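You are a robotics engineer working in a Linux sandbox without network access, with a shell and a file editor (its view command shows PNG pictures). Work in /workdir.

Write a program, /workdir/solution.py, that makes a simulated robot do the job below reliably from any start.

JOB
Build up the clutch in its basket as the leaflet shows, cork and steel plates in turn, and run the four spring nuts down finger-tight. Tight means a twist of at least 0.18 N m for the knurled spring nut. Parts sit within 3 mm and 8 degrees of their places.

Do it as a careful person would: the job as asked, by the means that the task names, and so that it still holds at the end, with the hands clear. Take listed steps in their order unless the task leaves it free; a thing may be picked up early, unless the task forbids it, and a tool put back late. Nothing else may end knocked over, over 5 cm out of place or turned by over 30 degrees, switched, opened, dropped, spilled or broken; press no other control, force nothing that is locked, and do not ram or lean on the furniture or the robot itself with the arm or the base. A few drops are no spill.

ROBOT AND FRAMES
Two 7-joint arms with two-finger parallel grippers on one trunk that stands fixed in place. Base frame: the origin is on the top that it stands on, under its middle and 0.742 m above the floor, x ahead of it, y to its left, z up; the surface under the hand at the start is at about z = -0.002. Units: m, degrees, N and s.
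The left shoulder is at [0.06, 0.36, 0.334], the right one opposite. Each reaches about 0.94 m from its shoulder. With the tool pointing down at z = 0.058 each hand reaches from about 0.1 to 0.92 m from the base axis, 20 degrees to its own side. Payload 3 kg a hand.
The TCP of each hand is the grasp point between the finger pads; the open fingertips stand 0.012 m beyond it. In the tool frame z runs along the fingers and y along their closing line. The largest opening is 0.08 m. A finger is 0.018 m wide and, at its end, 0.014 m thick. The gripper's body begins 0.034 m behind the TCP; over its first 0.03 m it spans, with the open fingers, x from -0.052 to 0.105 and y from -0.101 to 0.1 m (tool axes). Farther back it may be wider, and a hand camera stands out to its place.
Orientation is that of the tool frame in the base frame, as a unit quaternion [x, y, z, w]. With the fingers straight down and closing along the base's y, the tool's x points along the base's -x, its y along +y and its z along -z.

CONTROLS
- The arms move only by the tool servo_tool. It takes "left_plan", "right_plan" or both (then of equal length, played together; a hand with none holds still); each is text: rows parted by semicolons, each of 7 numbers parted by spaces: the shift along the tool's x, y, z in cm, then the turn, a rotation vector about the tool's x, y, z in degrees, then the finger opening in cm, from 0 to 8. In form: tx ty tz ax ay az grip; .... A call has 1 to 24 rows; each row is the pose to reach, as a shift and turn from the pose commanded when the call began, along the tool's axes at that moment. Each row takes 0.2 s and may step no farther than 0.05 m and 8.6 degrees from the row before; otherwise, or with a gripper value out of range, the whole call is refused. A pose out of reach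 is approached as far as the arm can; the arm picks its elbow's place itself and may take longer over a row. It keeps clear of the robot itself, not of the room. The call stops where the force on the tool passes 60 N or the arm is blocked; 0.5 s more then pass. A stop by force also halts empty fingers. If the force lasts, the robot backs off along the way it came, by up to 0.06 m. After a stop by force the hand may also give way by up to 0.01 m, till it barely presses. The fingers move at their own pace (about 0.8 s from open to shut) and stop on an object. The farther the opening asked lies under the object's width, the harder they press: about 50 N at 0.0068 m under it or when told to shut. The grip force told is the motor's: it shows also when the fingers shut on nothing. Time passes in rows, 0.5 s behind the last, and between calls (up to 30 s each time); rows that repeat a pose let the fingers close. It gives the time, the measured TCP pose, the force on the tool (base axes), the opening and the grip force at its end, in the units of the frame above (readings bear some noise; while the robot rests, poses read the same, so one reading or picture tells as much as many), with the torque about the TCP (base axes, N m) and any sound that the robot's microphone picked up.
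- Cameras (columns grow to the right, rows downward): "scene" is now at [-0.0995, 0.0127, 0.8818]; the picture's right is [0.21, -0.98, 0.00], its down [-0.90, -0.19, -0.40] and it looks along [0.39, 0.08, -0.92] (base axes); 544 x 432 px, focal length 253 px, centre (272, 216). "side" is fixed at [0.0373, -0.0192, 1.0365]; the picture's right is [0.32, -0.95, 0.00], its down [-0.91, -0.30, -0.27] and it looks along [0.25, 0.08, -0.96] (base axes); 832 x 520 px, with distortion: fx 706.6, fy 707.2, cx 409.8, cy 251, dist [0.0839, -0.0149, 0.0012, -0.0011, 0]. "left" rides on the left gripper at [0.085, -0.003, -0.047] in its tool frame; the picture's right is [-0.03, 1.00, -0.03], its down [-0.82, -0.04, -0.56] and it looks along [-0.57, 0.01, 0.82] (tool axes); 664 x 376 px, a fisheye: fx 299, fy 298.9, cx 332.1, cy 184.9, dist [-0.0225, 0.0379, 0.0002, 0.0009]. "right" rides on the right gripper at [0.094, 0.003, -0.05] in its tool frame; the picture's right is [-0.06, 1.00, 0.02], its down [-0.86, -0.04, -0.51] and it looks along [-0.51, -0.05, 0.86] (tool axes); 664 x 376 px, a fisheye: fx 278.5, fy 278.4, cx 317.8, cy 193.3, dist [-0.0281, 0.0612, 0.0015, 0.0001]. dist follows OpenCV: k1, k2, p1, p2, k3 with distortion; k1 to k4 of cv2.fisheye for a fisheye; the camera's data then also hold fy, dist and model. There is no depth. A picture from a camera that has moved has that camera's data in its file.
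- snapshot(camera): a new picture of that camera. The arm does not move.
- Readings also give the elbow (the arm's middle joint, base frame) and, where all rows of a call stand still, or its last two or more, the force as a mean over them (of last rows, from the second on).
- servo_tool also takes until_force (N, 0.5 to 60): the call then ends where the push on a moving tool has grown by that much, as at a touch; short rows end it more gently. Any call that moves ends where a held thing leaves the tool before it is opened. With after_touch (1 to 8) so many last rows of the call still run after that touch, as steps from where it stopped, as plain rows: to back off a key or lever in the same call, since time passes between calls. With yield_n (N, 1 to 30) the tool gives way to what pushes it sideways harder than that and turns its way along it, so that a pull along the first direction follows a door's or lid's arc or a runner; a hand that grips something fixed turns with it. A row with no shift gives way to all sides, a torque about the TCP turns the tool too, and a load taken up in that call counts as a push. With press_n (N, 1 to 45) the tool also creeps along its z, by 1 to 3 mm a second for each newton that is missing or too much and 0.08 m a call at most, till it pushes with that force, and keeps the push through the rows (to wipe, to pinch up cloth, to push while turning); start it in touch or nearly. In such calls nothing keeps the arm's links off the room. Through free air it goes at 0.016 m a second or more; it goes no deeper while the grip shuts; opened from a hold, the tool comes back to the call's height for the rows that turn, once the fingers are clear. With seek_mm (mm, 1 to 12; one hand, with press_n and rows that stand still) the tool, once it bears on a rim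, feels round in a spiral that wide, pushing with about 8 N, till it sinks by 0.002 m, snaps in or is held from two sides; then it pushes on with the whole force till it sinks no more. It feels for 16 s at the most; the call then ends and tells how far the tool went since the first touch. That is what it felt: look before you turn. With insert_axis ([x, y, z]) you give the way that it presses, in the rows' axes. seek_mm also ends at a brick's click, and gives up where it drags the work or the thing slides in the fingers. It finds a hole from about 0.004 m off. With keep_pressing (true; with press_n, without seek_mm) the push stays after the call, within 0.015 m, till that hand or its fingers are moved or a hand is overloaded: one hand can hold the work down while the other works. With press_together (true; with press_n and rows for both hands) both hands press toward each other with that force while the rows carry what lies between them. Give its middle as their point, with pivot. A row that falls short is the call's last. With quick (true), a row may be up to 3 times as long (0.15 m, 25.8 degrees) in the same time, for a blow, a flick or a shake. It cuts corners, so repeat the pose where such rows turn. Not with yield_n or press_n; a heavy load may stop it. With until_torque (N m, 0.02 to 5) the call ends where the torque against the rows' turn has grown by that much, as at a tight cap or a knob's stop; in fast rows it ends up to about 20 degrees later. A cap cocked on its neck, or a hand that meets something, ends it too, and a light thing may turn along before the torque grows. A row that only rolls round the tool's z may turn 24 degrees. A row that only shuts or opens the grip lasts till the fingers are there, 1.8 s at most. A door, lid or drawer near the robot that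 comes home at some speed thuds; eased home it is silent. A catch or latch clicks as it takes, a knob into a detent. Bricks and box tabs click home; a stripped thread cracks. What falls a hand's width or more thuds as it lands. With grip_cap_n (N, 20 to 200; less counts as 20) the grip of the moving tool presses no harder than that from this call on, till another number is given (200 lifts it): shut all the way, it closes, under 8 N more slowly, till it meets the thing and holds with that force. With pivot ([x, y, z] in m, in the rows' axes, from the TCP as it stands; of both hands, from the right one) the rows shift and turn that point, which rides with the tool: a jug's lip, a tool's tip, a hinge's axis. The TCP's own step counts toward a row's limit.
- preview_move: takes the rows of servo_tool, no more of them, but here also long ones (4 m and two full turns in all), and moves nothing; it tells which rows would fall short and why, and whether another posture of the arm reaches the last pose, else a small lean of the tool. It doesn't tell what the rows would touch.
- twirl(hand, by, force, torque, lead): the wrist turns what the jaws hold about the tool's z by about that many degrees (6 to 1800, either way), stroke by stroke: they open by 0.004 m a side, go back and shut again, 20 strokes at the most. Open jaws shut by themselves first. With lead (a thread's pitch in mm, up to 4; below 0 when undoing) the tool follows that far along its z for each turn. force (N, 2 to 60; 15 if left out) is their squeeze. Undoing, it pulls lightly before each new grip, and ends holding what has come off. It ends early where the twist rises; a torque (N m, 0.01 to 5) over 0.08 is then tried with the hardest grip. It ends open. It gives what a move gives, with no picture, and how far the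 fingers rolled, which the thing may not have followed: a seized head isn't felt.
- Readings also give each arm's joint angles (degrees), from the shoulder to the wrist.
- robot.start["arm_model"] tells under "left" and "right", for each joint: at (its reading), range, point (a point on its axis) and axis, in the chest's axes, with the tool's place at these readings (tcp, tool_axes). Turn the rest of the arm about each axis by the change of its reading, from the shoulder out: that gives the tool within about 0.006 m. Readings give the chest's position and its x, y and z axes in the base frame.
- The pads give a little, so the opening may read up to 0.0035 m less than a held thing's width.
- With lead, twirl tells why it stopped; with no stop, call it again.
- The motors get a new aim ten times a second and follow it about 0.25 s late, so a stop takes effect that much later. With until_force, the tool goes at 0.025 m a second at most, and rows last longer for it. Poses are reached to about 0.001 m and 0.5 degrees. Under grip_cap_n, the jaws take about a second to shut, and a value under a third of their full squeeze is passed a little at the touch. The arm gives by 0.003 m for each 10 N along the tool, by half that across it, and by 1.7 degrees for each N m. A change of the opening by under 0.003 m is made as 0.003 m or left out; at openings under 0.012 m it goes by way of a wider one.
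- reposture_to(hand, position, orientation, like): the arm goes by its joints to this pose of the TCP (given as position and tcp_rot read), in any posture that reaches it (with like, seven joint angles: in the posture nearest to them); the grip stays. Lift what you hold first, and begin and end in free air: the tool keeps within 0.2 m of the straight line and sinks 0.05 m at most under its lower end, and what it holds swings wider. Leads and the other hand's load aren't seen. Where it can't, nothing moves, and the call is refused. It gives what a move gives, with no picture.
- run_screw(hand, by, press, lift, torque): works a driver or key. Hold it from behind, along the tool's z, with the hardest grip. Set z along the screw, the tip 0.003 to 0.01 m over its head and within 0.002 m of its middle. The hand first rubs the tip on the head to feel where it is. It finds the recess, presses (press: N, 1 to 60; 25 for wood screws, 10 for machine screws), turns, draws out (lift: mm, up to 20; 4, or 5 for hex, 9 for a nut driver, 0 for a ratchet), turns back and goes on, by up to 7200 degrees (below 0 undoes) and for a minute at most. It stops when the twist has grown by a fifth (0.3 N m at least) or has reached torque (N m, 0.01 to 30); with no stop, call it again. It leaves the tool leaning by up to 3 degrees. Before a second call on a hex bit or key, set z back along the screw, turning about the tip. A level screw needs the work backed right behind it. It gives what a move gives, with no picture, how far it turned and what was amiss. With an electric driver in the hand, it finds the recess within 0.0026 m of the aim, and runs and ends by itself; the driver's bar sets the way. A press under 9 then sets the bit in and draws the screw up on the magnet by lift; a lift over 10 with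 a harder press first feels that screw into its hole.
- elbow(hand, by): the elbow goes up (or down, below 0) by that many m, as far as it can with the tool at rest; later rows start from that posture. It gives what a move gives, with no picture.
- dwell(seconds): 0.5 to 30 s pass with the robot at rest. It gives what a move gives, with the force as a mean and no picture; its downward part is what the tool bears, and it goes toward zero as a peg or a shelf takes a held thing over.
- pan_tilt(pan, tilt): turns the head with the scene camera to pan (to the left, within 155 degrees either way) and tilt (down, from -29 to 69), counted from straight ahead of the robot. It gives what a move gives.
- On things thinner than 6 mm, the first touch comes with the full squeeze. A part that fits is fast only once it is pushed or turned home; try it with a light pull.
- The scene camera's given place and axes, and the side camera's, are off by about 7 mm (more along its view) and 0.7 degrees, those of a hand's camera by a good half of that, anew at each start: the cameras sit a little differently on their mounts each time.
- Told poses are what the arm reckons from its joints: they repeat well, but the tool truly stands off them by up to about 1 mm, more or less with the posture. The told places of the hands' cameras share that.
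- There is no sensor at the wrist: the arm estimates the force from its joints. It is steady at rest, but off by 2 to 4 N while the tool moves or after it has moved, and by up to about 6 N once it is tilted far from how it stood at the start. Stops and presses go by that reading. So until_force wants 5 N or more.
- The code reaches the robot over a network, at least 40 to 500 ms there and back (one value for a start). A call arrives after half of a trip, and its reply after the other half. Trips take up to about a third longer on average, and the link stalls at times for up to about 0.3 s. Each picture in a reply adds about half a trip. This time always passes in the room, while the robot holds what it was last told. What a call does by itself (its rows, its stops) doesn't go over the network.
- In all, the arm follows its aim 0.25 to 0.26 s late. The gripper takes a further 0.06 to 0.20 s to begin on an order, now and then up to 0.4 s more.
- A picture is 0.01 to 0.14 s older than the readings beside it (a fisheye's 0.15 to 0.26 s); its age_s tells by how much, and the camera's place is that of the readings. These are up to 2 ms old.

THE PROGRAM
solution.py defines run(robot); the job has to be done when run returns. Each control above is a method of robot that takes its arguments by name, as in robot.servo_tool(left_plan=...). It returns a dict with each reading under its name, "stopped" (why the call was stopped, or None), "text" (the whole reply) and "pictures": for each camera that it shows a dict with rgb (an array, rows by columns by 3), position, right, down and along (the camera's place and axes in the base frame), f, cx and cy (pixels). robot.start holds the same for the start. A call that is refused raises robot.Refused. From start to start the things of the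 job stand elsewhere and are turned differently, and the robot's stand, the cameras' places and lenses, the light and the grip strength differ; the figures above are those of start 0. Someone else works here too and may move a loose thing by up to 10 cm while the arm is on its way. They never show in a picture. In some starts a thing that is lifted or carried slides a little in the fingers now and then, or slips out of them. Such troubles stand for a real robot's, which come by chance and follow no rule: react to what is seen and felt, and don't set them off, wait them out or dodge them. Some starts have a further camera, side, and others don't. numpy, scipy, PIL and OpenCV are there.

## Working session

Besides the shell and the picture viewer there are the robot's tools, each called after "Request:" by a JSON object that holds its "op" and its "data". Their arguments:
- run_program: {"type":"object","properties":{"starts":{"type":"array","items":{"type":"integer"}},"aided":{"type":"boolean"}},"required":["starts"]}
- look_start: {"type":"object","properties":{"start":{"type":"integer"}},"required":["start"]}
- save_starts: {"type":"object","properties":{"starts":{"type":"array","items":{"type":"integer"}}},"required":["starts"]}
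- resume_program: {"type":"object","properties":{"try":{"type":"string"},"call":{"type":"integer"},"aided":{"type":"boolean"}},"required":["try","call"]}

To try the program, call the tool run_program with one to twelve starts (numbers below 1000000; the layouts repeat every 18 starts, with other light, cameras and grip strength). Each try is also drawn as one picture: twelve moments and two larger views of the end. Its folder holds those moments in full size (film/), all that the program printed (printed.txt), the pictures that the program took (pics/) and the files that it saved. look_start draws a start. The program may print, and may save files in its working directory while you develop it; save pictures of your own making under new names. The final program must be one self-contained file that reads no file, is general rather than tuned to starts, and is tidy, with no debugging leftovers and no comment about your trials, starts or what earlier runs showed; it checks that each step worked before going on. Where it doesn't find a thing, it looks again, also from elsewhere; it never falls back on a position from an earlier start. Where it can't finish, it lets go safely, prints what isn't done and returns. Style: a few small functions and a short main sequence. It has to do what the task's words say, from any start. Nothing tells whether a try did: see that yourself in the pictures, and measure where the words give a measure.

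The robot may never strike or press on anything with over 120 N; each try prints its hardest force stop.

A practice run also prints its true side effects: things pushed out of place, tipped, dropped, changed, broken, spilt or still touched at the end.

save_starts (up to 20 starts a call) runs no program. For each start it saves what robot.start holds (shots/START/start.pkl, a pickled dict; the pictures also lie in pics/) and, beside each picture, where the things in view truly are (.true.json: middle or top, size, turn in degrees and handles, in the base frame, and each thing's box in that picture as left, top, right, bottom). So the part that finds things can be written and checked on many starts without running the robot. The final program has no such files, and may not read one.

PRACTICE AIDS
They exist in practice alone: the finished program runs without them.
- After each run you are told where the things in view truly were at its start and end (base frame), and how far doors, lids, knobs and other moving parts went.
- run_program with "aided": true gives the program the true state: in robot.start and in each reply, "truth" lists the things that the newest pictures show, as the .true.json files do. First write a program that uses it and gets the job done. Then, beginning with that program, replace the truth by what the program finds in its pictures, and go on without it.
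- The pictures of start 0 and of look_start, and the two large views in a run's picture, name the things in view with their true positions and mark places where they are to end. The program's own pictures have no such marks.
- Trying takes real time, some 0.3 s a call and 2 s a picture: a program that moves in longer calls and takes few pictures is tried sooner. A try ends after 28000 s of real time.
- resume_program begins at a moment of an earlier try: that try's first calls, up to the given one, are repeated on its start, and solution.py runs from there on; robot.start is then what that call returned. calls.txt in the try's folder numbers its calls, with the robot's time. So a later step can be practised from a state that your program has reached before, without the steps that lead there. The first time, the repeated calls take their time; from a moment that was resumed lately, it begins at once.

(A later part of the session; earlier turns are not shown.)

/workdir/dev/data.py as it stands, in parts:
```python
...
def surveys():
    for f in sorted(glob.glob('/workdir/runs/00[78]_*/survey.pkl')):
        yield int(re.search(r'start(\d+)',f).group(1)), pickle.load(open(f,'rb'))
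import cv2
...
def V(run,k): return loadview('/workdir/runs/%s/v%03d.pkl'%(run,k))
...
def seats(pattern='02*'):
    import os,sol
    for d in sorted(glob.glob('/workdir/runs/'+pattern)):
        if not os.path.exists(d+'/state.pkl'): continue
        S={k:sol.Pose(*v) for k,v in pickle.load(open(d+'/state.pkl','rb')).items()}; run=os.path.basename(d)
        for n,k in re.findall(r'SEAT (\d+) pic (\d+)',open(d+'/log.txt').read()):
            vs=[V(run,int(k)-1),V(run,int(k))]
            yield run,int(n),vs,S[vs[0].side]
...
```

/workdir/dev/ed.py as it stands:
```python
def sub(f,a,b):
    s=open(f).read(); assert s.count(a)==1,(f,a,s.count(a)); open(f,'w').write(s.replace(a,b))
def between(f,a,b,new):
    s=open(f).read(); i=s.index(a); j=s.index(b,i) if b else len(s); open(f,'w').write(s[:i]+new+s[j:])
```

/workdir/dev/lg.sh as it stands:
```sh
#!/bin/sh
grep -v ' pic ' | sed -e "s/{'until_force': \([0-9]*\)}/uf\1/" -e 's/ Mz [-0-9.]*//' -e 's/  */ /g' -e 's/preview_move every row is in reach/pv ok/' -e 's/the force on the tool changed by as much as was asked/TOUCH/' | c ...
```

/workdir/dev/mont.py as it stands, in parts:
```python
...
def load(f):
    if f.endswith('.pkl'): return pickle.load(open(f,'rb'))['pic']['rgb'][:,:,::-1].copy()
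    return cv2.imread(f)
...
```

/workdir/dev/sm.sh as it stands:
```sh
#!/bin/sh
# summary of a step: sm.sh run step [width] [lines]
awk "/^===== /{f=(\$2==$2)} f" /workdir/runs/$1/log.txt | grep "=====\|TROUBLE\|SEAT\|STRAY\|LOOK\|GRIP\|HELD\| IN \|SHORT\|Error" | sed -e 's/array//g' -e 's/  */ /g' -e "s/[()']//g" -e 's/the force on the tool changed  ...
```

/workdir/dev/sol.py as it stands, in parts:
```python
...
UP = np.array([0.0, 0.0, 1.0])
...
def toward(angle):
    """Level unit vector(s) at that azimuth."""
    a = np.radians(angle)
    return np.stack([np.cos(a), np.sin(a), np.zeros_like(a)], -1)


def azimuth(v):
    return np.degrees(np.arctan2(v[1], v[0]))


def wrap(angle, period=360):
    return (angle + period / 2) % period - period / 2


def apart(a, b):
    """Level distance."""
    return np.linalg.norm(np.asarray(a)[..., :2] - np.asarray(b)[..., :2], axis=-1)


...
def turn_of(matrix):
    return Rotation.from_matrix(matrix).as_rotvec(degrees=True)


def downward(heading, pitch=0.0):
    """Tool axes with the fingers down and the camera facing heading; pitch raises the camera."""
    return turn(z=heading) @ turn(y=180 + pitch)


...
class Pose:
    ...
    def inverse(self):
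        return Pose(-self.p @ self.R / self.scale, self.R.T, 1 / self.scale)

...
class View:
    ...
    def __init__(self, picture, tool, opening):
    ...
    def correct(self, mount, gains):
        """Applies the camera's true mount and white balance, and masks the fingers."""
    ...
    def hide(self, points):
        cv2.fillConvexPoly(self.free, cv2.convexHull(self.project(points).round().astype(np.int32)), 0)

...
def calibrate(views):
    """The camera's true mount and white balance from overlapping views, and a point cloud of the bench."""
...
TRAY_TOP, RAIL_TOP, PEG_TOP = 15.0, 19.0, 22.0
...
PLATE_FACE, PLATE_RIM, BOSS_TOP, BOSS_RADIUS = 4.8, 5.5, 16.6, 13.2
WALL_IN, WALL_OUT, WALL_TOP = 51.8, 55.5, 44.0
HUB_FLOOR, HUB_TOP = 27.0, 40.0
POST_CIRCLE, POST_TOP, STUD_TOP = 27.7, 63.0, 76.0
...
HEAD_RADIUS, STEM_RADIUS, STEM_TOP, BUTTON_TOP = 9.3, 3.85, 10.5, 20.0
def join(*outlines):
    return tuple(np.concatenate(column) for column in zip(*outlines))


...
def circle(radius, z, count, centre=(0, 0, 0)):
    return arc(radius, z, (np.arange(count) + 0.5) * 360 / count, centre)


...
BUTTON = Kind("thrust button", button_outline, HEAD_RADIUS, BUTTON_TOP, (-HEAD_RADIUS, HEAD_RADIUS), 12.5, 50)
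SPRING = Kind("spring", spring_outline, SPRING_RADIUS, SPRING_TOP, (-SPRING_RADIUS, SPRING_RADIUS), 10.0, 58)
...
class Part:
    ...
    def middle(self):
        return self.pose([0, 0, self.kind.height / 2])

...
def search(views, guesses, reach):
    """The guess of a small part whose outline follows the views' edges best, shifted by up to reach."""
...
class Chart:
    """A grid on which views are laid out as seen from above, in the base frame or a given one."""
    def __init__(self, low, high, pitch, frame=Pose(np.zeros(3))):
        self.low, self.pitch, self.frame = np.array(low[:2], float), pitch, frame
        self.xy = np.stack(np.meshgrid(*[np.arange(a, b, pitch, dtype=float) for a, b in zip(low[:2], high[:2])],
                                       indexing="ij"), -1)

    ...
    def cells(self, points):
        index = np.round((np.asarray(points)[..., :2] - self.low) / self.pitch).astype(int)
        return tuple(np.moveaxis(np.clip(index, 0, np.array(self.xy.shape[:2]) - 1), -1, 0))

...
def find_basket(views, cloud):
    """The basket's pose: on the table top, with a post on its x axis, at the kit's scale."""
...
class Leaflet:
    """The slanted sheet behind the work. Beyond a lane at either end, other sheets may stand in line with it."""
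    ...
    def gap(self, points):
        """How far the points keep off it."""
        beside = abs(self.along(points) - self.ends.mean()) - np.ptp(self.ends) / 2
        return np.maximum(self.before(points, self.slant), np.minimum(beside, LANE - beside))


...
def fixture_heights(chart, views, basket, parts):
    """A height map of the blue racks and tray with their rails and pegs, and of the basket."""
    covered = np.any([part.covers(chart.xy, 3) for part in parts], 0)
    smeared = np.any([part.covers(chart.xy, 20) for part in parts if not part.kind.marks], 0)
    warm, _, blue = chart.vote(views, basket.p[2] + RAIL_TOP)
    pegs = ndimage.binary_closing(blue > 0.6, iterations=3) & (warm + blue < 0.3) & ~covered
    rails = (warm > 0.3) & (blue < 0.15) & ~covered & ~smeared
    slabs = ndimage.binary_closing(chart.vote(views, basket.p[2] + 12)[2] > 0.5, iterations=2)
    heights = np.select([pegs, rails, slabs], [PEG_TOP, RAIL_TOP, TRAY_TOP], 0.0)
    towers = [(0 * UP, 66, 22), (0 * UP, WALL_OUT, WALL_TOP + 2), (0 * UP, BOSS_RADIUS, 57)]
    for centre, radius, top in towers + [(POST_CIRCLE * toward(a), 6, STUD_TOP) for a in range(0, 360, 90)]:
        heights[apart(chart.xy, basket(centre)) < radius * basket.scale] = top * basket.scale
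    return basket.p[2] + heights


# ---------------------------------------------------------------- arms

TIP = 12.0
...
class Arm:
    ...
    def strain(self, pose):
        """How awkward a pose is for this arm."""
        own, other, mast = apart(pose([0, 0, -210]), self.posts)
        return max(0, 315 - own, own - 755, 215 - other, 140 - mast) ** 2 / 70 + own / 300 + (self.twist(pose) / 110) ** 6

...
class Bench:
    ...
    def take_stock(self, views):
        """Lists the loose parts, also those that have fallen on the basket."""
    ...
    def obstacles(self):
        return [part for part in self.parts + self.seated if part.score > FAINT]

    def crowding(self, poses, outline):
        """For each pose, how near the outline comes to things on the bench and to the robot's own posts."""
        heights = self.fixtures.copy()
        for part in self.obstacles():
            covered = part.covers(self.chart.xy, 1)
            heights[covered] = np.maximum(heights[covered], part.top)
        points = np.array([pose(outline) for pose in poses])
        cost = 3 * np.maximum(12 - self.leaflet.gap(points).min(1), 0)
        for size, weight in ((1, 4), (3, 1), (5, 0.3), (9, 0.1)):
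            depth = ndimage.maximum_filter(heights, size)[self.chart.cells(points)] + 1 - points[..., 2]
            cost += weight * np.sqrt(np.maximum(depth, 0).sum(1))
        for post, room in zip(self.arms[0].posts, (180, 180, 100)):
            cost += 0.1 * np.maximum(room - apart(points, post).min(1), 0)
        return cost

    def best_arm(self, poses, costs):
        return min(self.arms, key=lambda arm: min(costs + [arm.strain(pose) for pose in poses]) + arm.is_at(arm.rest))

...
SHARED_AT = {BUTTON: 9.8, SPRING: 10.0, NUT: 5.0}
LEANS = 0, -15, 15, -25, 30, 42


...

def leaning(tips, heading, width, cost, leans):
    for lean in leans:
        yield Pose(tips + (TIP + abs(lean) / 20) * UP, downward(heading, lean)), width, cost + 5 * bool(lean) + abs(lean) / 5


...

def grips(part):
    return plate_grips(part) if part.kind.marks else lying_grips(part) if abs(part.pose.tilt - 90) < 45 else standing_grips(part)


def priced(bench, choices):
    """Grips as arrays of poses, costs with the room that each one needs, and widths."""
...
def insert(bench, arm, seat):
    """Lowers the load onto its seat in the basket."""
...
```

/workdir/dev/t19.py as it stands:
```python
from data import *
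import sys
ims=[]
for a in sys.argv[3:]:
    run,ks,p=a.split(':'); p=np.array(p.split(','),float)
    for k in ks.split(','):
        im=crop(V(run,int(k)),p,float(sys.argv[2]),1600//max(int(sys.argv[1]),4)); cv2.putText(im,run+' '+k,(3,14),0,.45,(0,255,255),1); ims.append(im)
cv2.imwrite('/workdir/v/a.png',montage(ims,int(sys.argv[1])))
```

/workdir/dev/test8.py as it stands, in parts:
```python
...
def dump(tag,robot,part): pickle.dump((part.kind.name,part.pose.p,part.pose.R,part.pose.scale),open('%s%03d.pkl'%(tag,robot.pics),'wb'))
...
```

```bash
cd /workdir && python3 - <<'E'
import sys; sys.path.insert(0,'dev')
from ed import *
between('src/45_find.py',"    heights = np.select([pegs","    return basket.p[2] + heights",'''    heights = np.select([pegs, rails, slabs], [PEG_TOP, RAIL_TOP, TRAY_TOP], 0.0)
    local = basket.inverse()(np.dstack([chart.xy, heights]))[..., :2]
    for half, top in (FOOT_HALF + 6, 0), (FOOT_HALF, FOOT_TOP):
        heights[abs(local).max(-1) < half] = top * basket.scale
    towers = [((0, 0), GEAR_RADIUS, GEAR_TOP), ((0, 0), WALL_OUT, WALL_TOP + 2), ((0, 0), BOSS_RADIUS, 57)]
    for centre, radius, top in towers + [(POST_CIRCLE * toward(a), 6, STUD_TOP) for a in range(0, 360, 90)]:
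        heights[apart(local, centre) < radius] = top * basket.scale
''')
sub('src/30_models.py',"WALL_IN, WALL_OUT","FOOT_HALF, FOOT_TOP, GEAR_RADIUS, GEAR_TOP = 50.0, 6.5, 61.5, 19.0\nWALL_IN, WALL_OUT")
sub('src/70_handle.py',"LEANS = 0, -15, 15, -25, 30, 42\n",'''# Ways to keep the hand off a neighbour: by how much it leans, and how far off the pads' middle it holds the part.
SQUARE = [(0, 0)]
DODGES = list(itertools.product((0, -10, -18, -25, 15, 24, 32, 42), (0, -4, 4)))
''')
between('src/70_handle.py',"def leaning(","def grips(",'''def leaning(tips, heading, width, cost, dodges):
    for lean, shift in dodges:
        axes = downward(heading, lean)
        yield (Pose(tips + abs(lean) / 20 * UP + shift * toward(heading) - TIP * axes[:, 2], axes), width,
               cost + 5 * bool(lean) + abs(lean) / 5 + abs(shift))


def standing_grips(part, dodges=DODGES):
    """What is upside down is taken by its lower end only, so that the other hand can take it over."""
    kind, upright = part.kind, part.pose.tilt < 45
    tips = part.pose((kind.level if upright else SHARED_AT[kind] - 1) * UP)
    for heading in range(0, 360, 10):
        yield from leaning(tips, heading, 2 * STEM_RADIUS if kind is BUTTON and not upright else np.ptp(kind.span), 0, dodges)


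def lying_grips(part):
    """The lower end is best, or a lean with a part that is propped up; other grips only serve to move it into the open."""
    kind, tips, across = part.kind, part.middle - 5 * UP, np.ptp(part.kind.span)
    for axis, side in itertools.product(np.outer((1, -1) if kind is SPRING else 1, part.pose.R[:, 2]), (0, 180)):
        heading, head = azimuth(axis) + side, tips + 5 * axis * (kind is BUTTON)
        if part.pose.tilt > 75:
            lower_end = tips + (SHARED_AT[kind] - 10 - kind.height / 2) * axis
            yield from leaning(lower_end, heading, 2 * STEM_RADIUS if kind is BUTTON else across, side / 15, SQUARE)
        elif not side:
            yield from leaning(head + 3 * axis, heading, across, -18, [(42, 8)])
        yield from leaning(head, heading, across, 12, DODGES)
        yield from leaning(tips, heading + 90, kind.height, 14, DODGES)


''')
sub('src/60_bench.py',"""            depth = ndimage.maximum_filter(heights, size)[self.chart.cells(points)] + 1 - points[..., 2]
            cost += weight * np.sqrt(np.maximum(depth, 0).sum(1))
""","""            depth = np.maximum(ndimage.maximum_filter(heights, size)[cells] + 1 - points[..., 2], 0)
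            cost += weight * (np.sqrt(depth.sum(1)) + depth.max(1))
""")
sub('src/60_bench.py',"""        cost = 3 * np.maximum(12 - self.leaflet.gap(points).min(1), 0)
        for size, weight in ((1, 4), (3, 1), (5, 0.3), (9, 0.1)):""","""        cells, cost = self.chart.cells(points), 3 * np.maximum(12 - self.leaflet.gap(points).min(1), 0)
        for size, weight in ((1, 3), (3, 0.7), (5, 0.2), (9, 0.06)):""")
E
sh dev/build.sh; cd dev; cat >> data.py <<'E'
def offline(run):
    """bench rebuilt from a run's first tour (cached)"""
    import sol,os
    f='/workdir/dev/cache/%s.pkl'%run; os.makedirs('/workdir/dev/cache',exist_ok=True)
    views=[V(run,k) for k in range(1,19)]
    b=object.__new__(sol.Bench); b.chart=sol.Chart(*sol.BENCH_AREA,2); b.arms=[]; b.seated=[]; b.shunned=[]; b.berths=[]; b.whim=np.random.default_rng(0)
    for side in 'left','right':
        a=object.__new__(sol.Arm); a.call=lambda *x:None; sol.Arm.__init__(a,None,side); a.pose=a.aim=a.rest; b.arms.append(a)
    KK=[sol.CORK,sol.STEEL,sol.PLATE,sol.BUTTON,sol.SPRING,sol.NUT]; T=lambda P:(P.p,P.R,P.scale)
    if not os.path.exists(f):
        C=[sol.calibrate(vs) for vs in (views[:9],views[9:])]
        for i,v in enumerate(views): v.correct(*C[i//9][:2])
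        cloud=np.concatenate([c[2] for c in C]); b.basket=sol.find_basket(views,cloud); b.leaflet=sol.Leaflet(cloud,b.basket); b.take_stock(views)
        pickle.dump(([(T(c[0]),c[1]) for c in C],cloud,T(b.basket),[(KK.index(p.kind),T(p.pose),p.score) for p in b.parts]),open(f,'wb'))
        return b
    C,cloud,B,parts=pickle.load(open(f,'rb')); b.basket=sol.Pose(*B); b.leaflet=sol.Leaflet(cloud,b.basket); b.parts=[sol.Part(KK[k],sol.Pose(*P),s) for k,P,s in parts]
    for i,v in enumerate(views):
        v.correct(sol.Pose(*C[i//9][0]),C[i//9][1]); v.hide(b.basket(sol.join(sol.circle(37,76,16),sol.circle(57,44,16),sol.circle(60,15,16))[0]))
    b.fixtures=sol.fixture_heights(b.chart,views,b.basket,b.obstacles()); return b
def layouts():
    import os
    R={}
    for d in sorted(glob.glob('/workdir/runs/0[12][0-9]_*')):
        if os.path.exists(d+'/state.pkl') and os.path.exists(d+'/v018.pkl') and int(os.path.basename(d)[:3]) in (20,21,23): R[int(re.search(r'start(\d+)',d)[1])%18]=os.path.basename(d)
    return [R[k] for k in sorted(R)]
E
cat > t28.py <<'E'
from data import *
import sol
def dense(op):
    g=sol.grid; L=np.linspace
    f=[g(L(-9,9,7),L(op/2-3,op/2+o,8),[z]) for z,o in ((12,14),(9,14),(6,14.5),(3,15),(0,15.5),(-3,16),(-6,17),(-10,20),(-13,23),(-20,28),(-28,28))]
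    f=np.concatenate(f+[x*[1,-1,1] for x in f])
    return f,np.concatenate([g(L(-30,30,21),L(-101,101,61),[-34]),*[sol.circle(r,-43,120)[0] for r in (34,38,42,46,50,52.5)],g(L(40,103,22),L(-20,20,14),[-42])])
def clear(b,P):
    q=b.basket.inverse()(P); r=np.hypot(*q[:,:2].T); z=q[:,2]; D=[np.maximum(r-R,z-t) for R,t in ((61.5,19),(55.5,46),(13.2,66))]
    D+=[np.maximum(sol.apart(q,27.7*sol.toward(a))-R,z-t) for a in range(0,360,90) for R,t in ((2.9,76),(7.8,64.5))]
    return np.min(D)*b.basket.scale
for run in (sys.argv[2:] or layouts()):
    b=offline(run); print(run)
    for part in sorted(b.parts,key=lambda p:sol.apart(p.middle,b.basket.p)):
        r=sol.apart(part.middle,b.basket.p)/b.basket.scale
        if part.kind.marks or part.score<8: continue
        all_=b.parts; order=[sol.BUTTON,sol.SPRING,sol.NUT]
        b.parts=[p for p in all_ if p is not part and not p.kind.marks and (order.index(p.kind),sol.apart(p.middle,b.basket.p))>(order.index(part.kind),r*b.basket.scale)]
        poses,costs,w=sol.priced(b,sol.grips(part)); arm=b.best_arm(poses,costs); st=np.array([arm.strain(p) for p in poses]); k=np.argmin(costs+st); P=poses[k]
        lean=sol.turn_of(sol.downward(P.heading).T@P.R)[1]
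        if costs[k]+st[k]>float(sys.argv[1]): print('  ',part.kind.name[-6:],part.middle[:2].round(),'t%d r%d'%(part.pose.tilt,r),arm.side[0],'h%d lean%d sh%.0f'%(sol.wrap(P.heading),round(lean),(P([0,0,12])-part.middle)@sol.toward(P.heading)),'cost %.0f strain %.0f'%(costs[k],st[k]),'clear %.1f %.1f'%tuple(clear(b,P(x)) for x in dense(w[k]+8)))
        b.parts=all_
E
time python3 t28.py 8
```

```text
021_start0
   spring [166.  83.] t0 r80 r h160 lean15 sh0 cost 11 strain 2 clear 8.9 3.8
   ng nut [386. 148.] t0 r157 l h-90 lean0 sh-0 cost 8 strain 1 clear 57.8 4.1
   ng nut [ 131. -199.] t0 r293 l h-130 lean-10 sh0 cost 12 strain 2 clear 208.3 121.7
   spring [ 228. -325.] t0 r394 l h-120 lean-18 sh0 cost 17 strain 2 clear 299.7 226.6
023_start19
   spring [396. 113.] t0 r163 l h-100 lean42 sh4 cost 36 strain 2 clear 49.2 6.3
021_start2
   ng nut [341. 106.] t0 r108 l h-100 lean0 sh4 cost 9 strain 1 clear 18.4 3.3
   button [  68. -115.] t0 r235 l h-109 lean0 sh-0 cost 4 strain 5 clear 149.7 86.6
023_start3
   ng nut [346.  34.] t0 r77 r h170 lean-10 sh0 cost 9 strain 2 clear 6.0 5.6
023_start22
   ng nut [ 163. -200.] t0 r239 l h-109 lean-10 sh0 cost 11 strain 2 clear 160.9 67.6
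   spring [ 387. -229.] t90 r257 r h74 lean0 sh-4 cost 58 strain 1 clear 171.8 126.2
   spring [ 243. -378.] t0 r385 l h-150 lean-10 sh0 cost 13 strain 3 clear 286.7 225.8
023_start5
   ng nut [246.  39.] t0 r73 l h-59 lean-10 sh-4 cost 15 strain 1 clear 6.6 6.8
   ng nut [376.  -3.] t0 r83 l h-160 lean-10 sh-0 cost 7 strain 2 clear 12.5 6.8
   spring [ 530. -257.] t0 r332 r h0 lean-10 sh4 cost 14 strain 2 clear 237.6 183.0
023_start6
   ng nut [226.  21.] t0 r75 l h-20 lean-10 sh-4 cost 12 strain 1 clear 9.9 6.2
021_start7
   ng nut [327. 123.] t0 r76 l h-150 lean-18 sh0 cost 10 strain 1 clear 7.0 10.5
   spring [472. -24.] t0 r229 r h0 lean-18 sh0 cost 9 strain 2 clear 138.9 67.1
   spring [ 206. -309.] t0 r382 l h-109 lean-18 sh0 cost 19 strain 3 clear 304.3 215.4
023_start8
   ng nut [197.  23.] t0 r77 l h-10 lean-10 sh0 cost 12 strain 2 clear 7.4 3.4
   button [462. -97.] t0 r203 r h20 lean-25 sh-0 cost 12 strain 1 clear 103.7 45.6
   ng nut [ 317. -209.] t0 r220 l h-100 lean0 sh4 cost 27 strain 2 clear 155.1 70.6
   spring [ 469. -247.] t0 r308 r h-10 lean-10 sh0 cost 11 strain 1 clear 225.0 170.4
   spring [ 337. -380.] t0 r381 l h-90 lean-10 sh0 cost 7 strain 3 clear 322.9 229.9
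023_start9
   spring [257. -35.] t0 r75 r h50 lean0 sh-4 cost 8 strain 1 clear 9.7 0.5
   ng nut [ 529. -205.] t0 r319 r h59 lean-18 sh0 cost 10 strain 1 clear 221.4 159.0
021_start10
   ng nut [301.   1.] t0 r71 r h100 lean-18 sh-4 cost 14 strain 1 clear 6.7 9.7
   ng nut [155. 230.] t0 r186 r h130 lean-18 sh0 cost 14 strain 2 clear 113.7 19.8
023_start11
   spring [383. 164.] t0 r141 l h-90 lean0 sh4 cost 7 strain 1 clear 41.5 9.9
   button [ 498. -207.] t62 r363 r h156 lean42 sh15 cost 72 strain 2 clear 240.6 201.7
023_start30
   ng nut [282. 110.] t0 r71 l h-90 lean-10 sh-4 cost 13 strain 3 clear 5.3 1.8
   spring [259. -41.] t0 r76 r h70 lean-10 sh0 cost 8 strain 1 clear 6.6 6.0
   ng nut [445. -48.] t0 r156 r h120 lean24 sh-0 cost 10 strain 2 clear 62.6 31.7
023_start13
   ng nut [191.  53.] t0 r76 r h20 lean-10 sh0 cost 12 strain 2 clear 6.2 3.7
   spring [135. -40.] t0 r173 r h160 lean0 sh0 cost 3 strain 6 clear 76.0 19.7
   button [ 315. -152.] t0 r234 r h90 lean24 sh0 cost 11 strain 1 clear 149.1 108.9
023_start14
   ng nut [274.  65.] t0 r71 r h59 lean-18 sh-4 cost 14 strain 1 clear 5.4 9.2
   spring [ 246. -260.] t0 r365 l h-100 lean0 sh0 cost 7 strain 2 clear 318.6 224.6
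   button [ 415. -504.] t62 r592 r h17 lean0 sh0 cost 14 strain 1 clear 527.9 467.1
021_start15
   spring [343. 120.] t0 r77 l h-140 lean-10 sh0 cost 8 strain 1 clear 5.9 8.0
   spring [292. 169.] t90 r83 r h-99 lean-10 sh4 cost 33 strain 8 clear 10.1 5.8
   ng nut [157. 188.] t0 r143 r h120 lean0 sh-0 cost 3 strain 6 clear 71.5 10.4
   button [ 290. -149.] t0 r219 r h90 lean0 sh0 cost 9 strain 1 clear 158.0 115.6
023_start16
   ng nut [ 542. -216.] t0 r333 r h80 lean-25 sh0 cost 10 strain 2 clear 249.1 197.7
021_start17
   spring [212.  11.] t0 r72 r h40 lean0 sh-4 cost 10 strain 1 clear 5.4 -1.7
   spring [353.  80.] t0 r77 l h-160 lean-10 sh0 cost 8 strain 1 clear 8.6 6.6
   spring [ 298. -183.] t89 r222 l h-92 lean0 sh0 cost 19 strain 2 clear 158.2 64.8
   ng nut [ 228. -356.] t0 r388 l h-150 lean-18 sh-0 cost 14 strain 2 clear 299.3 239.1
real	5m9.585s
user	6m20.981s
sys	0m1.600s
```

```bash
cd /workdir; sh dev/sm.sh 023_start11 1 170 20;  sh dev/sm.sh 023_start11 2 170 30; sh dev/sm.sh 023_start11 6 170 14; grep -n "#30[5-9] \|#31[0-9] " runs/023_start11/log.txt | sh dev/lg.sh 230
```

```text
===== 1 steel plate
 LOOK pic 37 steel [ 276 -232 19] t0 s14.4 -> steel [ 276 -232 19] t0 s13.7 [plate, [-0.23, -0.55, -0.34], 0]
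 GRIP steel [ 276 -232 19] t0 s13.7 w12.9 [ -0.01 -42.56 12.09] h-89.9 ax[-0.32 -0.04] s1.002
TROUBLE the steel plate slipped out
 SEAT 1 pic 41 False []
 LOOK pic 66 steel [ 276 -211 19] t0 s14.8 -> steel [ 277 -211 20] t0 s13.2 [plate, [-0.73, -0.76, -0.71], 0]
 GRIP steel [ 277 -211 20] t0 s13.2 w12.9 [ 0.16 42.59 7.85] h180.0 ax[ 0.14 -0.33] s1.002
 HELD steel plate pic 68 [ 0.31 42.5 7.86] h-179.5 ax[ 0.02 -0.32] s1.002 [plate, [ 0.07, -0.36, 0.12], 0]
 IN [ 0.67 -0.04 47.8 ] h135.2 ax[0.14 0.37] s1.000
 STRAY steel [271 78 35] t14 s3.5 from [270.5 77.45 28.99]
 SEAT 1 pic 71 True [plate, [ 0.43, -0.64, -0.02], 0]
===== 2 cork plate
 LOOK pic 74 cork [386 382 20] t0 s15.3 -> cork [386 381 20] t0 s12.9 [plate, [-0.39, -0.3 , 0.23], 0]
 GRIP cork [386 381 20] t0 s12.9 w20.7 [ 1.26 -46.65 8.32] h-43.9 ax[-0.08 0.14] s1.002
TROUBLE stopped in row 4 left hand: TOUCH
TROUBLE stopped in row 3 left hand: the force on the tool passed its limit at 72 N the readings are from after the stop; the commanded pose is now the measured one
TROUBLE stopped in row 3 left hand: the force on the tool passed its limit at 96 N the readings are from after the stop; the commanded pose is now the measured one
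TROUBLE stopped in row 3 left hand: the force on the tool passed its limit at 84 N the readings are from after the stop; the commanded pose is now the measured one
TROUBLE the cork plate slipped out
 SEAT 2 pic 78 False []
 LOOK pic 103 cork [ 273 -125 16] t0 s14.7 -> cork [ 273 -125 16] t0 s12.6 [plate, [-0.2 , 0.06, -0.94], 0, spring, [-2.2 , 11.06, 8.06], 0, nut, [ -1.2 , -21.94, -10.94]
 GRIP cork [ 273 -125 16] t0 s12.6 w16.4 [-0.58 46.29 11.91] h-90.0 ax[-0.1 0.06] s1.002
 HELD cork plate pic 105 [-0.39 46.63 12.01] h-90.7 ax[-0.21 -0.18] s1.002 [plate, [ 0.1 , -0.6 , 0.57], 0]
 IN [-0.06 -0.94 39.98] h45.1 ax[-0.05 0.13] s1.000
 STRAY cork [271 78 43] t1 s5.0 from [270.5 77.45 31. ]
 SEAT 2 pic 108 True [plate, [-0.57, -0.64, 0.47], 0]
===== 6 thrust button
 LOOK pic 164 thrus [ 498 -207 10] t63 s15.5 -> thrus [ 494 -205 8] t0 s19.2 [button, [-0.66, -0.1 , 0.55], 0]
 GRIP thrus [ 494 -205 8] t0 s19.2 w16.8 [11.45 -0.06 23.21] h-0.1 ax[-24.28 0.14] s1.002
 HELD thrust button pic 166 [ 9.72 -0.47 24.01] h-0.1 ax[-24.28 0.14] s1.002 [button, [ 1.41, -0.18, -1.15], 0]
 IN [ 1.47 1.45 45.72] h45.1 ax[-0.23 0.13] s1.000
TROUBLE the right hand cannot get there
TROUBLE the right hand cannot get there
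TROUBLE the right hand cannot get there
TROUBLE the right hand cannot get there
TROUBLE the right hand cannot get there
TROUBLE the right hand cannot get there
TROUBLE the right hand cannot get there
339: #305 t591 servo l [411.4 421.3 116.3] h-31.9 [-0.02 0.36] F [-0.7, -2.0, 0.0] w80.0 0.0 [ 18 -5 -30 164 -7 21 -37] 
340: #306 t594 servo l uf12 [411.5 420.6 56.2] h-31.9 [-0.05 0.25] F [-0.8, -1.4, -0.2] w26.9 0.1 [ 15 10 -19 162 21 9 -56] 
343: #308 t596 servo l uf12 [411.1 420.8 40.5] h-31.6 [-0.14 -0.08] F [-2.2, -0.4, -0.6] w26.9 0.2 [ 12 14 -14 160 30 6 -64] 
344: #309 t598 servo l uf7 [411.4 420.8 26.6] h-31.6 [-0.14 -0.08] F [-1.1, -0.8, 0.9] w26.9 0.1 [ 7 17 -8 159 34 4 -67] 
345: #310 t599 servo l {'grip_cap_n': 200} [411.2 420.8 26.7] h-30.6 [-0.14 -0.08] F [-2.1, -1.7, 1.3] w20.7 50.9 [ 7 17 -8 159 35 4 -66] 
347: #311 t601 servo l uf15 [411.2 420.8 26.7] h-29.9 [-0.03 -0.11] F [-1.8, -1.5, 1.4] w20.3 50.8 [ 7 17 -8 159 35 4 -66] TOUCH 
349: #312 t602 servo l [411.4 420.8 26.7] h-28.7 [-0.14 -0.08] F [1.4, 0.7, 1.0] w19.5 50.8 [ 7 18 -9 159 35 4 -64] the force on the tool passed its limit at 72 N (the readings are from after the stop) 
351: #313 t603 servo l [411.5 420.8 26.9] h-26.6 [-0.11 0.03] F [-0.4, -2.6, 0.1] w18.3 51.4 [ 8 18 -9 159 36 5 -63] the force on the tool passed its limit at 96 N (the readings are from after the stop) 
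353: #314 t604 servo l [411.1 420.7 27.2] h-24.6 [-0.09 0.14] F [0.2, -1.8, 0.0] w17.5 50.8 [ 9 18 -10 159 36 5 -61] the force on the tool passed its limit at 84 N (the readings are from after the stop) 
355: #315 t606 servo l [410.8 420.8 115.8] h-26.4 [-0.33 0.08] F [-0.2, -0.4, -2.6] w16.4 51.3 [ 26 -5 -38 164 -10 20 -29] 
356: #316 t608 servo l [411.4 421. 190.3] h-26.4 [-0.33 0.08] F [-0.7, -0.5, -2.1] w16.4 50.8 [ 19 -22 -33 162 -20 38 -22] 
357: #317 t613 servo l [322.3 34.4 227.1] h-26.2 [-0.33 0.08] F [-0.2, 1.5, -0.1] w16.4 51.1 [ 48 -13 4 150 1 43 24] 
358: #318 t614 repos l [319.7 -0.3 229.9] h-25.4 [-0.22 0.05] F [0.2, 0.1, -0.3] w16.4 51.0 [ 49 -9 6 145 1 44 28] 
359: #319 pv ok
```

```bash
cd /workdir && grep -h GRIP runs/023*/log.txt | awk '{for(i=1;i<=NF;i++) if($i~/^w[0-9]/) w=substr($i,2); s=substr($NF,2); W["cork"]=18.5;W["steel"]=15;W["press"]=26.4;W["thrus"]=18.6;W["sprin"]=15.5;W["nut"]=16.8; printf "%s %.1f\n",$2,w-W[$2]*s}' | sort -k1,1 -k2,2n | uniq -c | awk '{if($2!=k){printf "\n%s:",$2;k=$2} printf " %s(%d)",$3,$1}'; echo; awk '/^===== 6/{f=1} f' runs/023_start11/log.txt | sed -n '28,62p' | sh dev/lg.sh 260; cd dev; python3 t19.py 4 70 023_start11:72,73,74,75:400,400,20
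```

```text
cork: -3.4(1) -3.3(2) -3.2(2) -3.1(11) -3.0(4) -2.9(1) -2.8(4) -2.6(3) -2.4(2) -2.2(2) -2.1(2) -2.0(4) -1.7(1) -0.5(1) 2.2(1)
nut: -2.6(1) -2.4(1) -2.1(8) -2.0(4) -1.9(6) -1.8(12) -1.7(13) -1.6(20) -1.5(5) -1.4(16)
press: -1.8(2) -1.7(1) -1.5(11) -1.4(3) -1.3(3) -1.2(1)
sprin: -1.3(11) -1.2(4) -1.1(8) -1.0(5) -0.9(8) -0.8(9) -0.7(2) -0.6(3)
steel: -2.5(1) -2.4(8) -2.2(5) -2.1(9) -2.0(4)
thrus: -1.9(1) -1.8(2) -1.6(5) -1.4(2) -1.3(1)
 #698 t1315 servo r [ 493.8 -205. 116.3] h0.0 [ -0.22 -25.18] F [0.4, -1.9, 1.3] w16.8 50.8 [ 46 15 -9 148 76 -13 -40] 
 #699 pv ok
 #700 t1321 servo r [269.9 77.7 115.4] h46.9 [ -0.27 -24.92] F [0.8, -3.1, 3.1] w16.8 51.6 [ 65 20 15 136 98 -18 -70] 
 fit button_outline 1 [ 1.6 1.11 -0. ] [-0. -0. 0.] 0.58
 #702 t1322 servo r uf12 [268.9 77.2 105.6] h47.2 [ -0.05 -24.97] F [1.0, -1.7, 1.9] w16.8 50.4 [ 70 20 10 140 84 -16 -55] 
 #703 t1327 servo r uf7 [268.6 76.7 80.6] h47.3 [ -0.14 -25.04] F [0.9, -2.4, 2.3] w16.8 50.7 [ 61 24 18 144 64 -21 -38] TOUCH 
 #704 t1332 servo r {'press_n': 8, 'seek_mm': 3, 'insert_axis': [0.42323572540325205, -0.0025103471746082406, 0.906016125076947]} [270.4 78.7 70.3] h47.1 [ 0.12 -25.14] F [0.1, -2.5, 3.8] w16.8 51.4 [ 60 26 19 143 62 -23 -36] it sank and bears again, or is hel
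 {'stopped': 'stopped in row 3 (right hand): it sank and bears again, or is held from two sides; the commanded pose is now the measured one', 'time': 1332.0, 'the right tool went since the first touch': [0.0013, 0.002, -0.0103], 'stops so far': '3, the hardest
 IN [ 1.47 1.45 45.72] h45.1 ax[-0.23 0.13] s1.000
 #705 t1333 servo r [270.2 78.8 70.3] h47.1 [ 0.12 -25.14] F [-1.0, -2.0, 2.5] w25.0 0.2 [ 60 26 19 143 62 -23 -36] 
 #706 t1335 servo r [270.6 78.7 115.4] h47.4 [ 0.02 -25.36] F [0.5, -2.3, 3.4] w25.0 0.1 [ 72 19 8 136 99 -16 -70] 
 #707 preview_move right hand would fall short: row 6, 7, 8, 9, 10 (row 6: joint 5, 6 at its end (1 is at the shoulder); short by 0.001 m and 6.0 degrees; another posture of the arm reaches the last pose)
 #708 preview_move right hand would fall short: row 11, 12, 13, 14, 15, 16, 17, 18, 19, 20, 21 (row 11: joint 6, 7 at its end (1 is at the shoulder); short by 0.002 m and 7.0 degrees; another posture of the arm reaches 
 #709 preview_move right hand would fall short: row 10, 11, 12, 13, 14, 15, 16 (row 10: joint 5, 6 at its end (1 is at the shoulder); short by 0.002 m and 8.0 degrees; another posture of the arm reaches the last pose)
 #710 preview_move right hand would fall short: row 6, 7, 8, 9, 10, 11, 12 (row 6: joint 5, 6 at its end (1 is at the shoulder); short by 0.002 m and 4.0 degrees; another posture of the arm reaches the last pose)
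 #711 preview_move right hand would fall short: row 7, 8, 9, 10, 11, 12, 13, 14, 15 (row 7: joint 6, 7 at its end (1 is at the shoulder); short by 0.003 m and 15.0 degrees; another posture of the arm reaches the last po
 #712 preview_move right hand would fall short: row 5, 6, 7, 8 (row 5: joint 5, 6 at its end (1 is at the shoulder); short by 0.003 m and 9.0 degrees; another posture of the arm reaches the last pose)
 #713 preview_move right hand would fall short: row 6, 7, 8, 9 (row 6: joint 5, 6 at its end (1 is at the shoulder); short by 0.01 m and 5.0 degrees; another posture of the arm reaches the last pose)
 #714 preview_move right hand would fall short: row 10, 11, 12, 13, 14, 15, 16 (row 10: joint 5, 6 at its end (1 is at the shoulder); short by 0.005 m and 6.0 degrees; another posture of the arm reaches the last pose)
 #715 preview_move right hand would fall short: row 10, 11, 12, 13, 14, 15, 16, 17, 18, 19, 20, 21 (row 10: joint 6, 7 at its end (1 is at the shoulder); short by 0.003 m and 4.0 degrees; another posture of the arm reac
 #716 preview_move right hand would fall short: row 6, 7, 8, 9, 10, 11, 12, 13, 14, 15, 16 (row 6: joint 6, 7 at its end (1 is at the shoulder); short by 0.002 m and 4.0 degrees; another posture of the arm reaches the l
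 #717 preview_move right hand would fall short: row 7, 8, 9, 10 (row 7: joint 5, 6 at its end (1 is at the shoulder); short by 0.01 m and 7.0 degrees; another posture of the arm reaches the last pose)
 #718 preview_move right hand would fall short: row 6, 7, 8, 9, 10, 11, 12, 13, 14, 15, 16 (row 6: joint 6, 7 at its end (1 is at the shoulder); short by 0.005 m and 7.0 degrees; another posture of the arm reaches the l
 #719 preview_move right hand would fall short: row 6, 7, 8, 9, 10 (row 6: joint 5, 6 at its end (1 is at the shoulder); short by 0.009 m and 5.0 degrees; another posture of the arm reaches the last pose)
 #720 preview_move right hand would fall short: row 6, 7, 8, 9, 10, 11, 12, 13 (row 6: joint 6, 7 at its end (1 is at the shoulder); short by 0.006 m and 8.0 degrees; another posture of the arm reaches the last pose)
 #721 preview_move right hand would fall short: row 5, 6, 7, 8, 9, 10, 11, 12 (row 5: joint 5, 6 at its end (1 is at the shoulder); short by 0.004 m and 3.0 degrees; another posture of the arm reaches the last pose)
 #722 preview_move right hand would fall short: row 9, 10, 11, 12, 13 (row 9: joint 5, 6 at its end (1 is at the shoulder); short by 0.007 m and 7.0 degrees; another posture of the arm reaches the last pose)
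 #723 preview_move right hand would fall short: row 10, 11, 12, 13, 14, 15, 16, 17, 18 (row 10: joint 5, 6, 7 at its end (1 is at the shoulder); short by 0.005 m and 6.0 degrees; another posture of the arm reaches the l
 #724 preview_move right hand would fall short: row 5, 6, 7, 8 (row 5: joint 5, 6 at its end (1 is at the shoulder); short by 0.012 m and 5.0 degrees; another posture of the arm reaches the last pose)
 #725 preview_move right hand would fall short: row 6, 7, 8, 9, 10, 11, 12 (row 6: joint 5, 6 at its end (1 is at the shoulder); short by 0.004 m and 4.0 degrees; another posture of the arm reaches the last pose)
 #726 preview_move right hand would fall short: row 6, 7, 8, 9, 10, 11, 12, 13, 14, 15 (row 6: joint 6, 7 at its end (1 is at the shoulder); short by 0.004 m and 7.0 degrees; another posture of the arm reaches the last 
 #727 preview_move right hand would fall short: row 6, 7, 8, 9, 10, 11, 12, 13, 14, 15, 16 (row 6: joint 6, 7 at its end (1 is at the shoulder); short by 0.001 m and 4.0 degrees; another posture of the arm reaches the l
 #728 preview_move right hand would fall short: row 7, 8, 9, 10, 11, 12, 13, 14, 15, 16, 17 (row 7: joint 6, 7 at its end (1 is at the shoulder); short by 0.004 m and 14.0 degrees; another posture of the arm reaches the
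```

View /workdir/v/a.png

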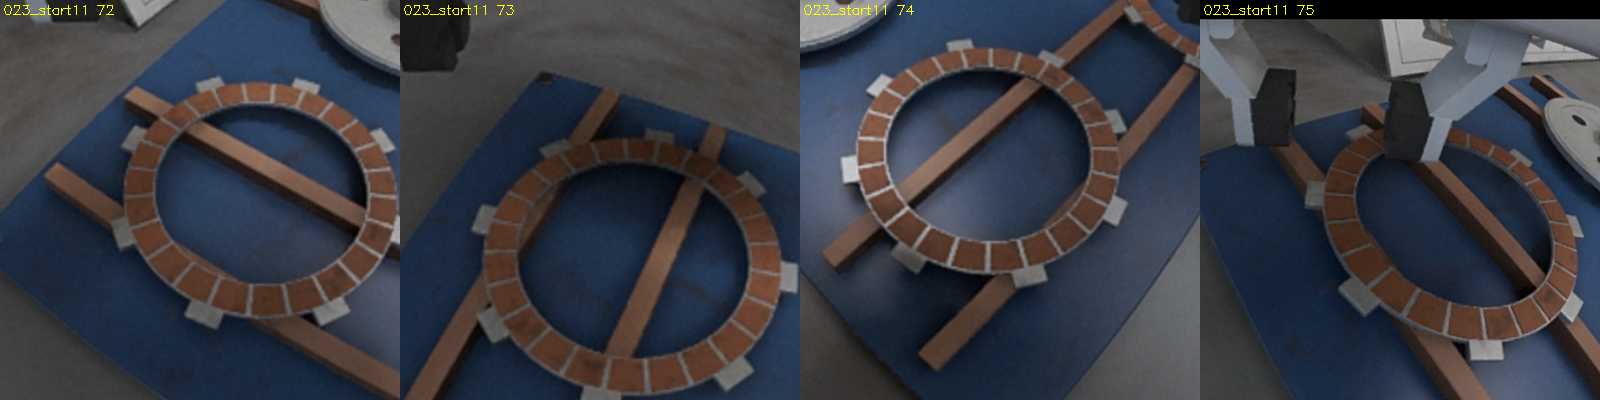

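```bash
cd /workdir && sh dev/sm.sh 023_start19 4 200 30; sh dev/sm.sh 023_start30 9 170 22; for d in runs/023*; do echo -n "$(grep -c 'would fall short' $d/log.txt)/$(grep -c preview_move $d/log.txt) "; done; echo; grep -n "#39[0-9] " runs/023_start19/log.txt | sh dev/lg.sh 200
```

```text
===== 4 cork plate
 LOOK pic 61 cork [368 335 20] t0 s13.9 -> cork [368 335 20] t0 s12.2 [plate, [ 0.18, -0.37, -1.05], 0]
 GRIP cork [368 335 20] t0 s12.2 w15.8 [ 0.31 -47.06 8.54] h90.1 ax[-0.08 -0.08] s1.017
TROUBLE the cork plate slipped out
 SEAT 4 pic 65 False []
 STRAY cork [262 15 1] t0 s0.0 from [261.62 15.1 -0.26]
 STRAY cork [371 270 16] t6 s11.1 from [363.79 277.22 -0.26]
 LOOK pic 91 cork [371 270 16] t6 s11.1 -> cork [371 270 16] t6 s11.2 [plate, [-0.24, 0.28, -1.22], 6]
 GRIP cork [371 270 16] t6 s11.2 w18.3 [ -0.12 -47.19 8.09] h0.2 ax[-0.03 -0.45] s1.017
TROUBLE stopped in row 4 left hand: TOUCH
 SEAT 4 pic 95 False []
 LOOK pic 120 cork [367 334 20] t0 s14.5 -> cork [367 334 20] t0 s13.6 [plate, [-0.12, -0.33, -0.8 ], 0]
 GRIP cork [367 334 20] t0 s13.6 w16.6 [ 0.11 -47.24 8.23] h-90.1 ax[-0. 0.] s1.017
TROUBLE the cork plate slipped out
 STRAY cork [259 22 45] t4 s5.1 from [261.68 15.07 36.99]
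 SEAT 4 pic 124 True []
===== 9 spring
 LOOK pic 105 sprin [405 77 6] t90 s20.0 -> sprin [402 77 6] t90 s21.4 [spring, [-0.37, -0.46, 0.27], 90]
 GRIP sprin [402 77 6] t90 s21.4 w15.8 [-20.76 0.49 7.31] h179.8 ax[57.3 -0.24] s1.083
 LOOK pic 109 sprin [405 77 6] t90 s20.0 -> sprin [400 79 6] t90 s23.1 [spring, [-0.49, -0.18, 0.15], 90]
 GRIP sprin [400 79 6] t90 s23.1 w15.5 [-20.47 0.41 6.77] h179.8 ax[57.3 -0.16] s1.083
 LOOK pic 113 sprin [406 76 6] t90 s20.0 -> sprin [409 74 6] t90 s23.2 [spring, [ 0.14, -0.2 , 0.37], 90]
 GRIP sprin [409 74 6] t90 s23.2 w15.5 [-20.46 0.02 7.18] h179.8 ax[57.3 -0.19] s1.083
TROUBLE the spring cannot be turned upright
 SEAT 9 pic 117 False []
 LOOK pic 142 sprin [399 79 7] t90 s19.8 -> sprin [399 80 6] t90 s22.0 [spring, [-0.38, -0.59, 0.03], 90]
 GRIP sprin [399 80 6] t90 s22.0 w15.5 [-20.77 0.28 7.46] h180.0 ax[57.3 -0.04] s1.083
 LOOK pic 146 sprin [405 76 6] t90 s20.0 -> sprin [402 77 5] t90 s24.6 [spring, [0.11, 0.23, 0.83], 90]
 GRIP sprin [402 77 5] t90 s24.6 w15.5 [-21.15 -0.02 6.92] h179.9 ax[57.3 -0.11] s1.083
 LOOK pic 150 sprin [404 76 5] t90 s20.0 -> sprin [402 78 6] t90 s22.8 [spring, [-0.33, -0.03, 0.44], 90]
 GRIP sprin [402 78 6] t90 s22.8 w15.8 [-20.83 0.14 7.18] h179.9 ax[57.3 -0.07] s1.083
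TROUBLE the spring cannot be turned upright
 SEAT 9 pic 154 False []
 LOOK pic 179 sprin [404 77 6] t90 s18.4 -> sprin [405 77 6] t90 s23.4 [spring, [-0.74, 0.25, 0.19], 90]
 GRIP sprin [405 77 6] t90 s23.4 w15.8 [-21. 0.16 7.7 ] h-179.9 ax[57.3 0.08] s1.083
 LOOK pic 183 sprin [405 76 6] t90 s20.0 -> sprin [403 78 6] t90 s20.8 [spring, [-0.12, 0.08, 0.21], 90]
 GRIP sprin [403 78 6] t90 s20.8 w15.5 [-21.59 -0.42 6.83] h-179.8 ax[57.3 0.21] s1.083
 LOOK pic 187 sprin [405 76 6] t90 s20.0 -> sprin [404 76 6] t90 s20.9 [spring, [-0.05, -0.21, -0.04], 90]
210/306 0/192 0/204 0/159 0/155 0/159 0/170 0/237 0/171 1/167 2/161 0/157 
447: #390 t743 servo l uf12 [369.1 314.5 41.1] h2.2 [-5.73 0.24] F [1.2, 0.5, 2.2] w27.3 0.2 [ 5 10 -4 165 -45 7 48] 
448: #391 t746 servo l uf7 [369.1 316.3 27. ] h2.2 [-5.73 0.24] F [1.5, -0.3, 1.7] w27.3 0.1 [ 9 14 -9 164 -51 4 53] 
449: #392 t752 servo l {'grip_cap_n': 200} [369.1 316.1 27. ] h2.5 [-5.16 0.12] F [2.0, 0.4, 1.2] w18.3 58.0 [ 8 14 -9 164 -50 4 53] 
451: #393 t753 servo l uf15 [369.1 316.1 27. ] h2.6 [-4.82 0.23] F [3.0, 0.1, 1.7] w18.1 57.9 [ 8 14 -8 164 -50 4 52] TOUCH 
453: #394 t755 servo l [368.9 314.1 117.1] h2.5 [-5.5 0.11] F [0.7, 0.4, 1.1] w15.6 58.0 [ 4 -11 5 171 -12 22 23] 
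454: #395 pv ok
455: #396 t760 servo l [403. 302.6 116.8] h-132.0 [0.48 0.34] F [1.0, -1.4, 0.1] w15.6 58.2 [ 28 -6 -20 166 -7 20 -117] 
456: #397 t764 servo l uf12 [403. 303.2 39.9] h-132.0 [0.48 0.34] F [0.3, -0.6, 0.2] w15.6 57.9 [ 22 13 -8 163 15 5 -133] 
457: #398 t766 servo l uf7 [403.7 302.8 29.9] h-132.0 [0.48 0.34] F [1.5, -0.1, 1.7] w15.6 57.8 [ 19 16 -5 162 16 3 -134] TOUCH 
458: #399 t768 servo l [403.7 302.8 29.9] h-132.0 [0.48 0.34] F [1.4, -0.4, 1.6] w23.6 0.1 [ 19 16 -5 162 16 3 -134] 
```

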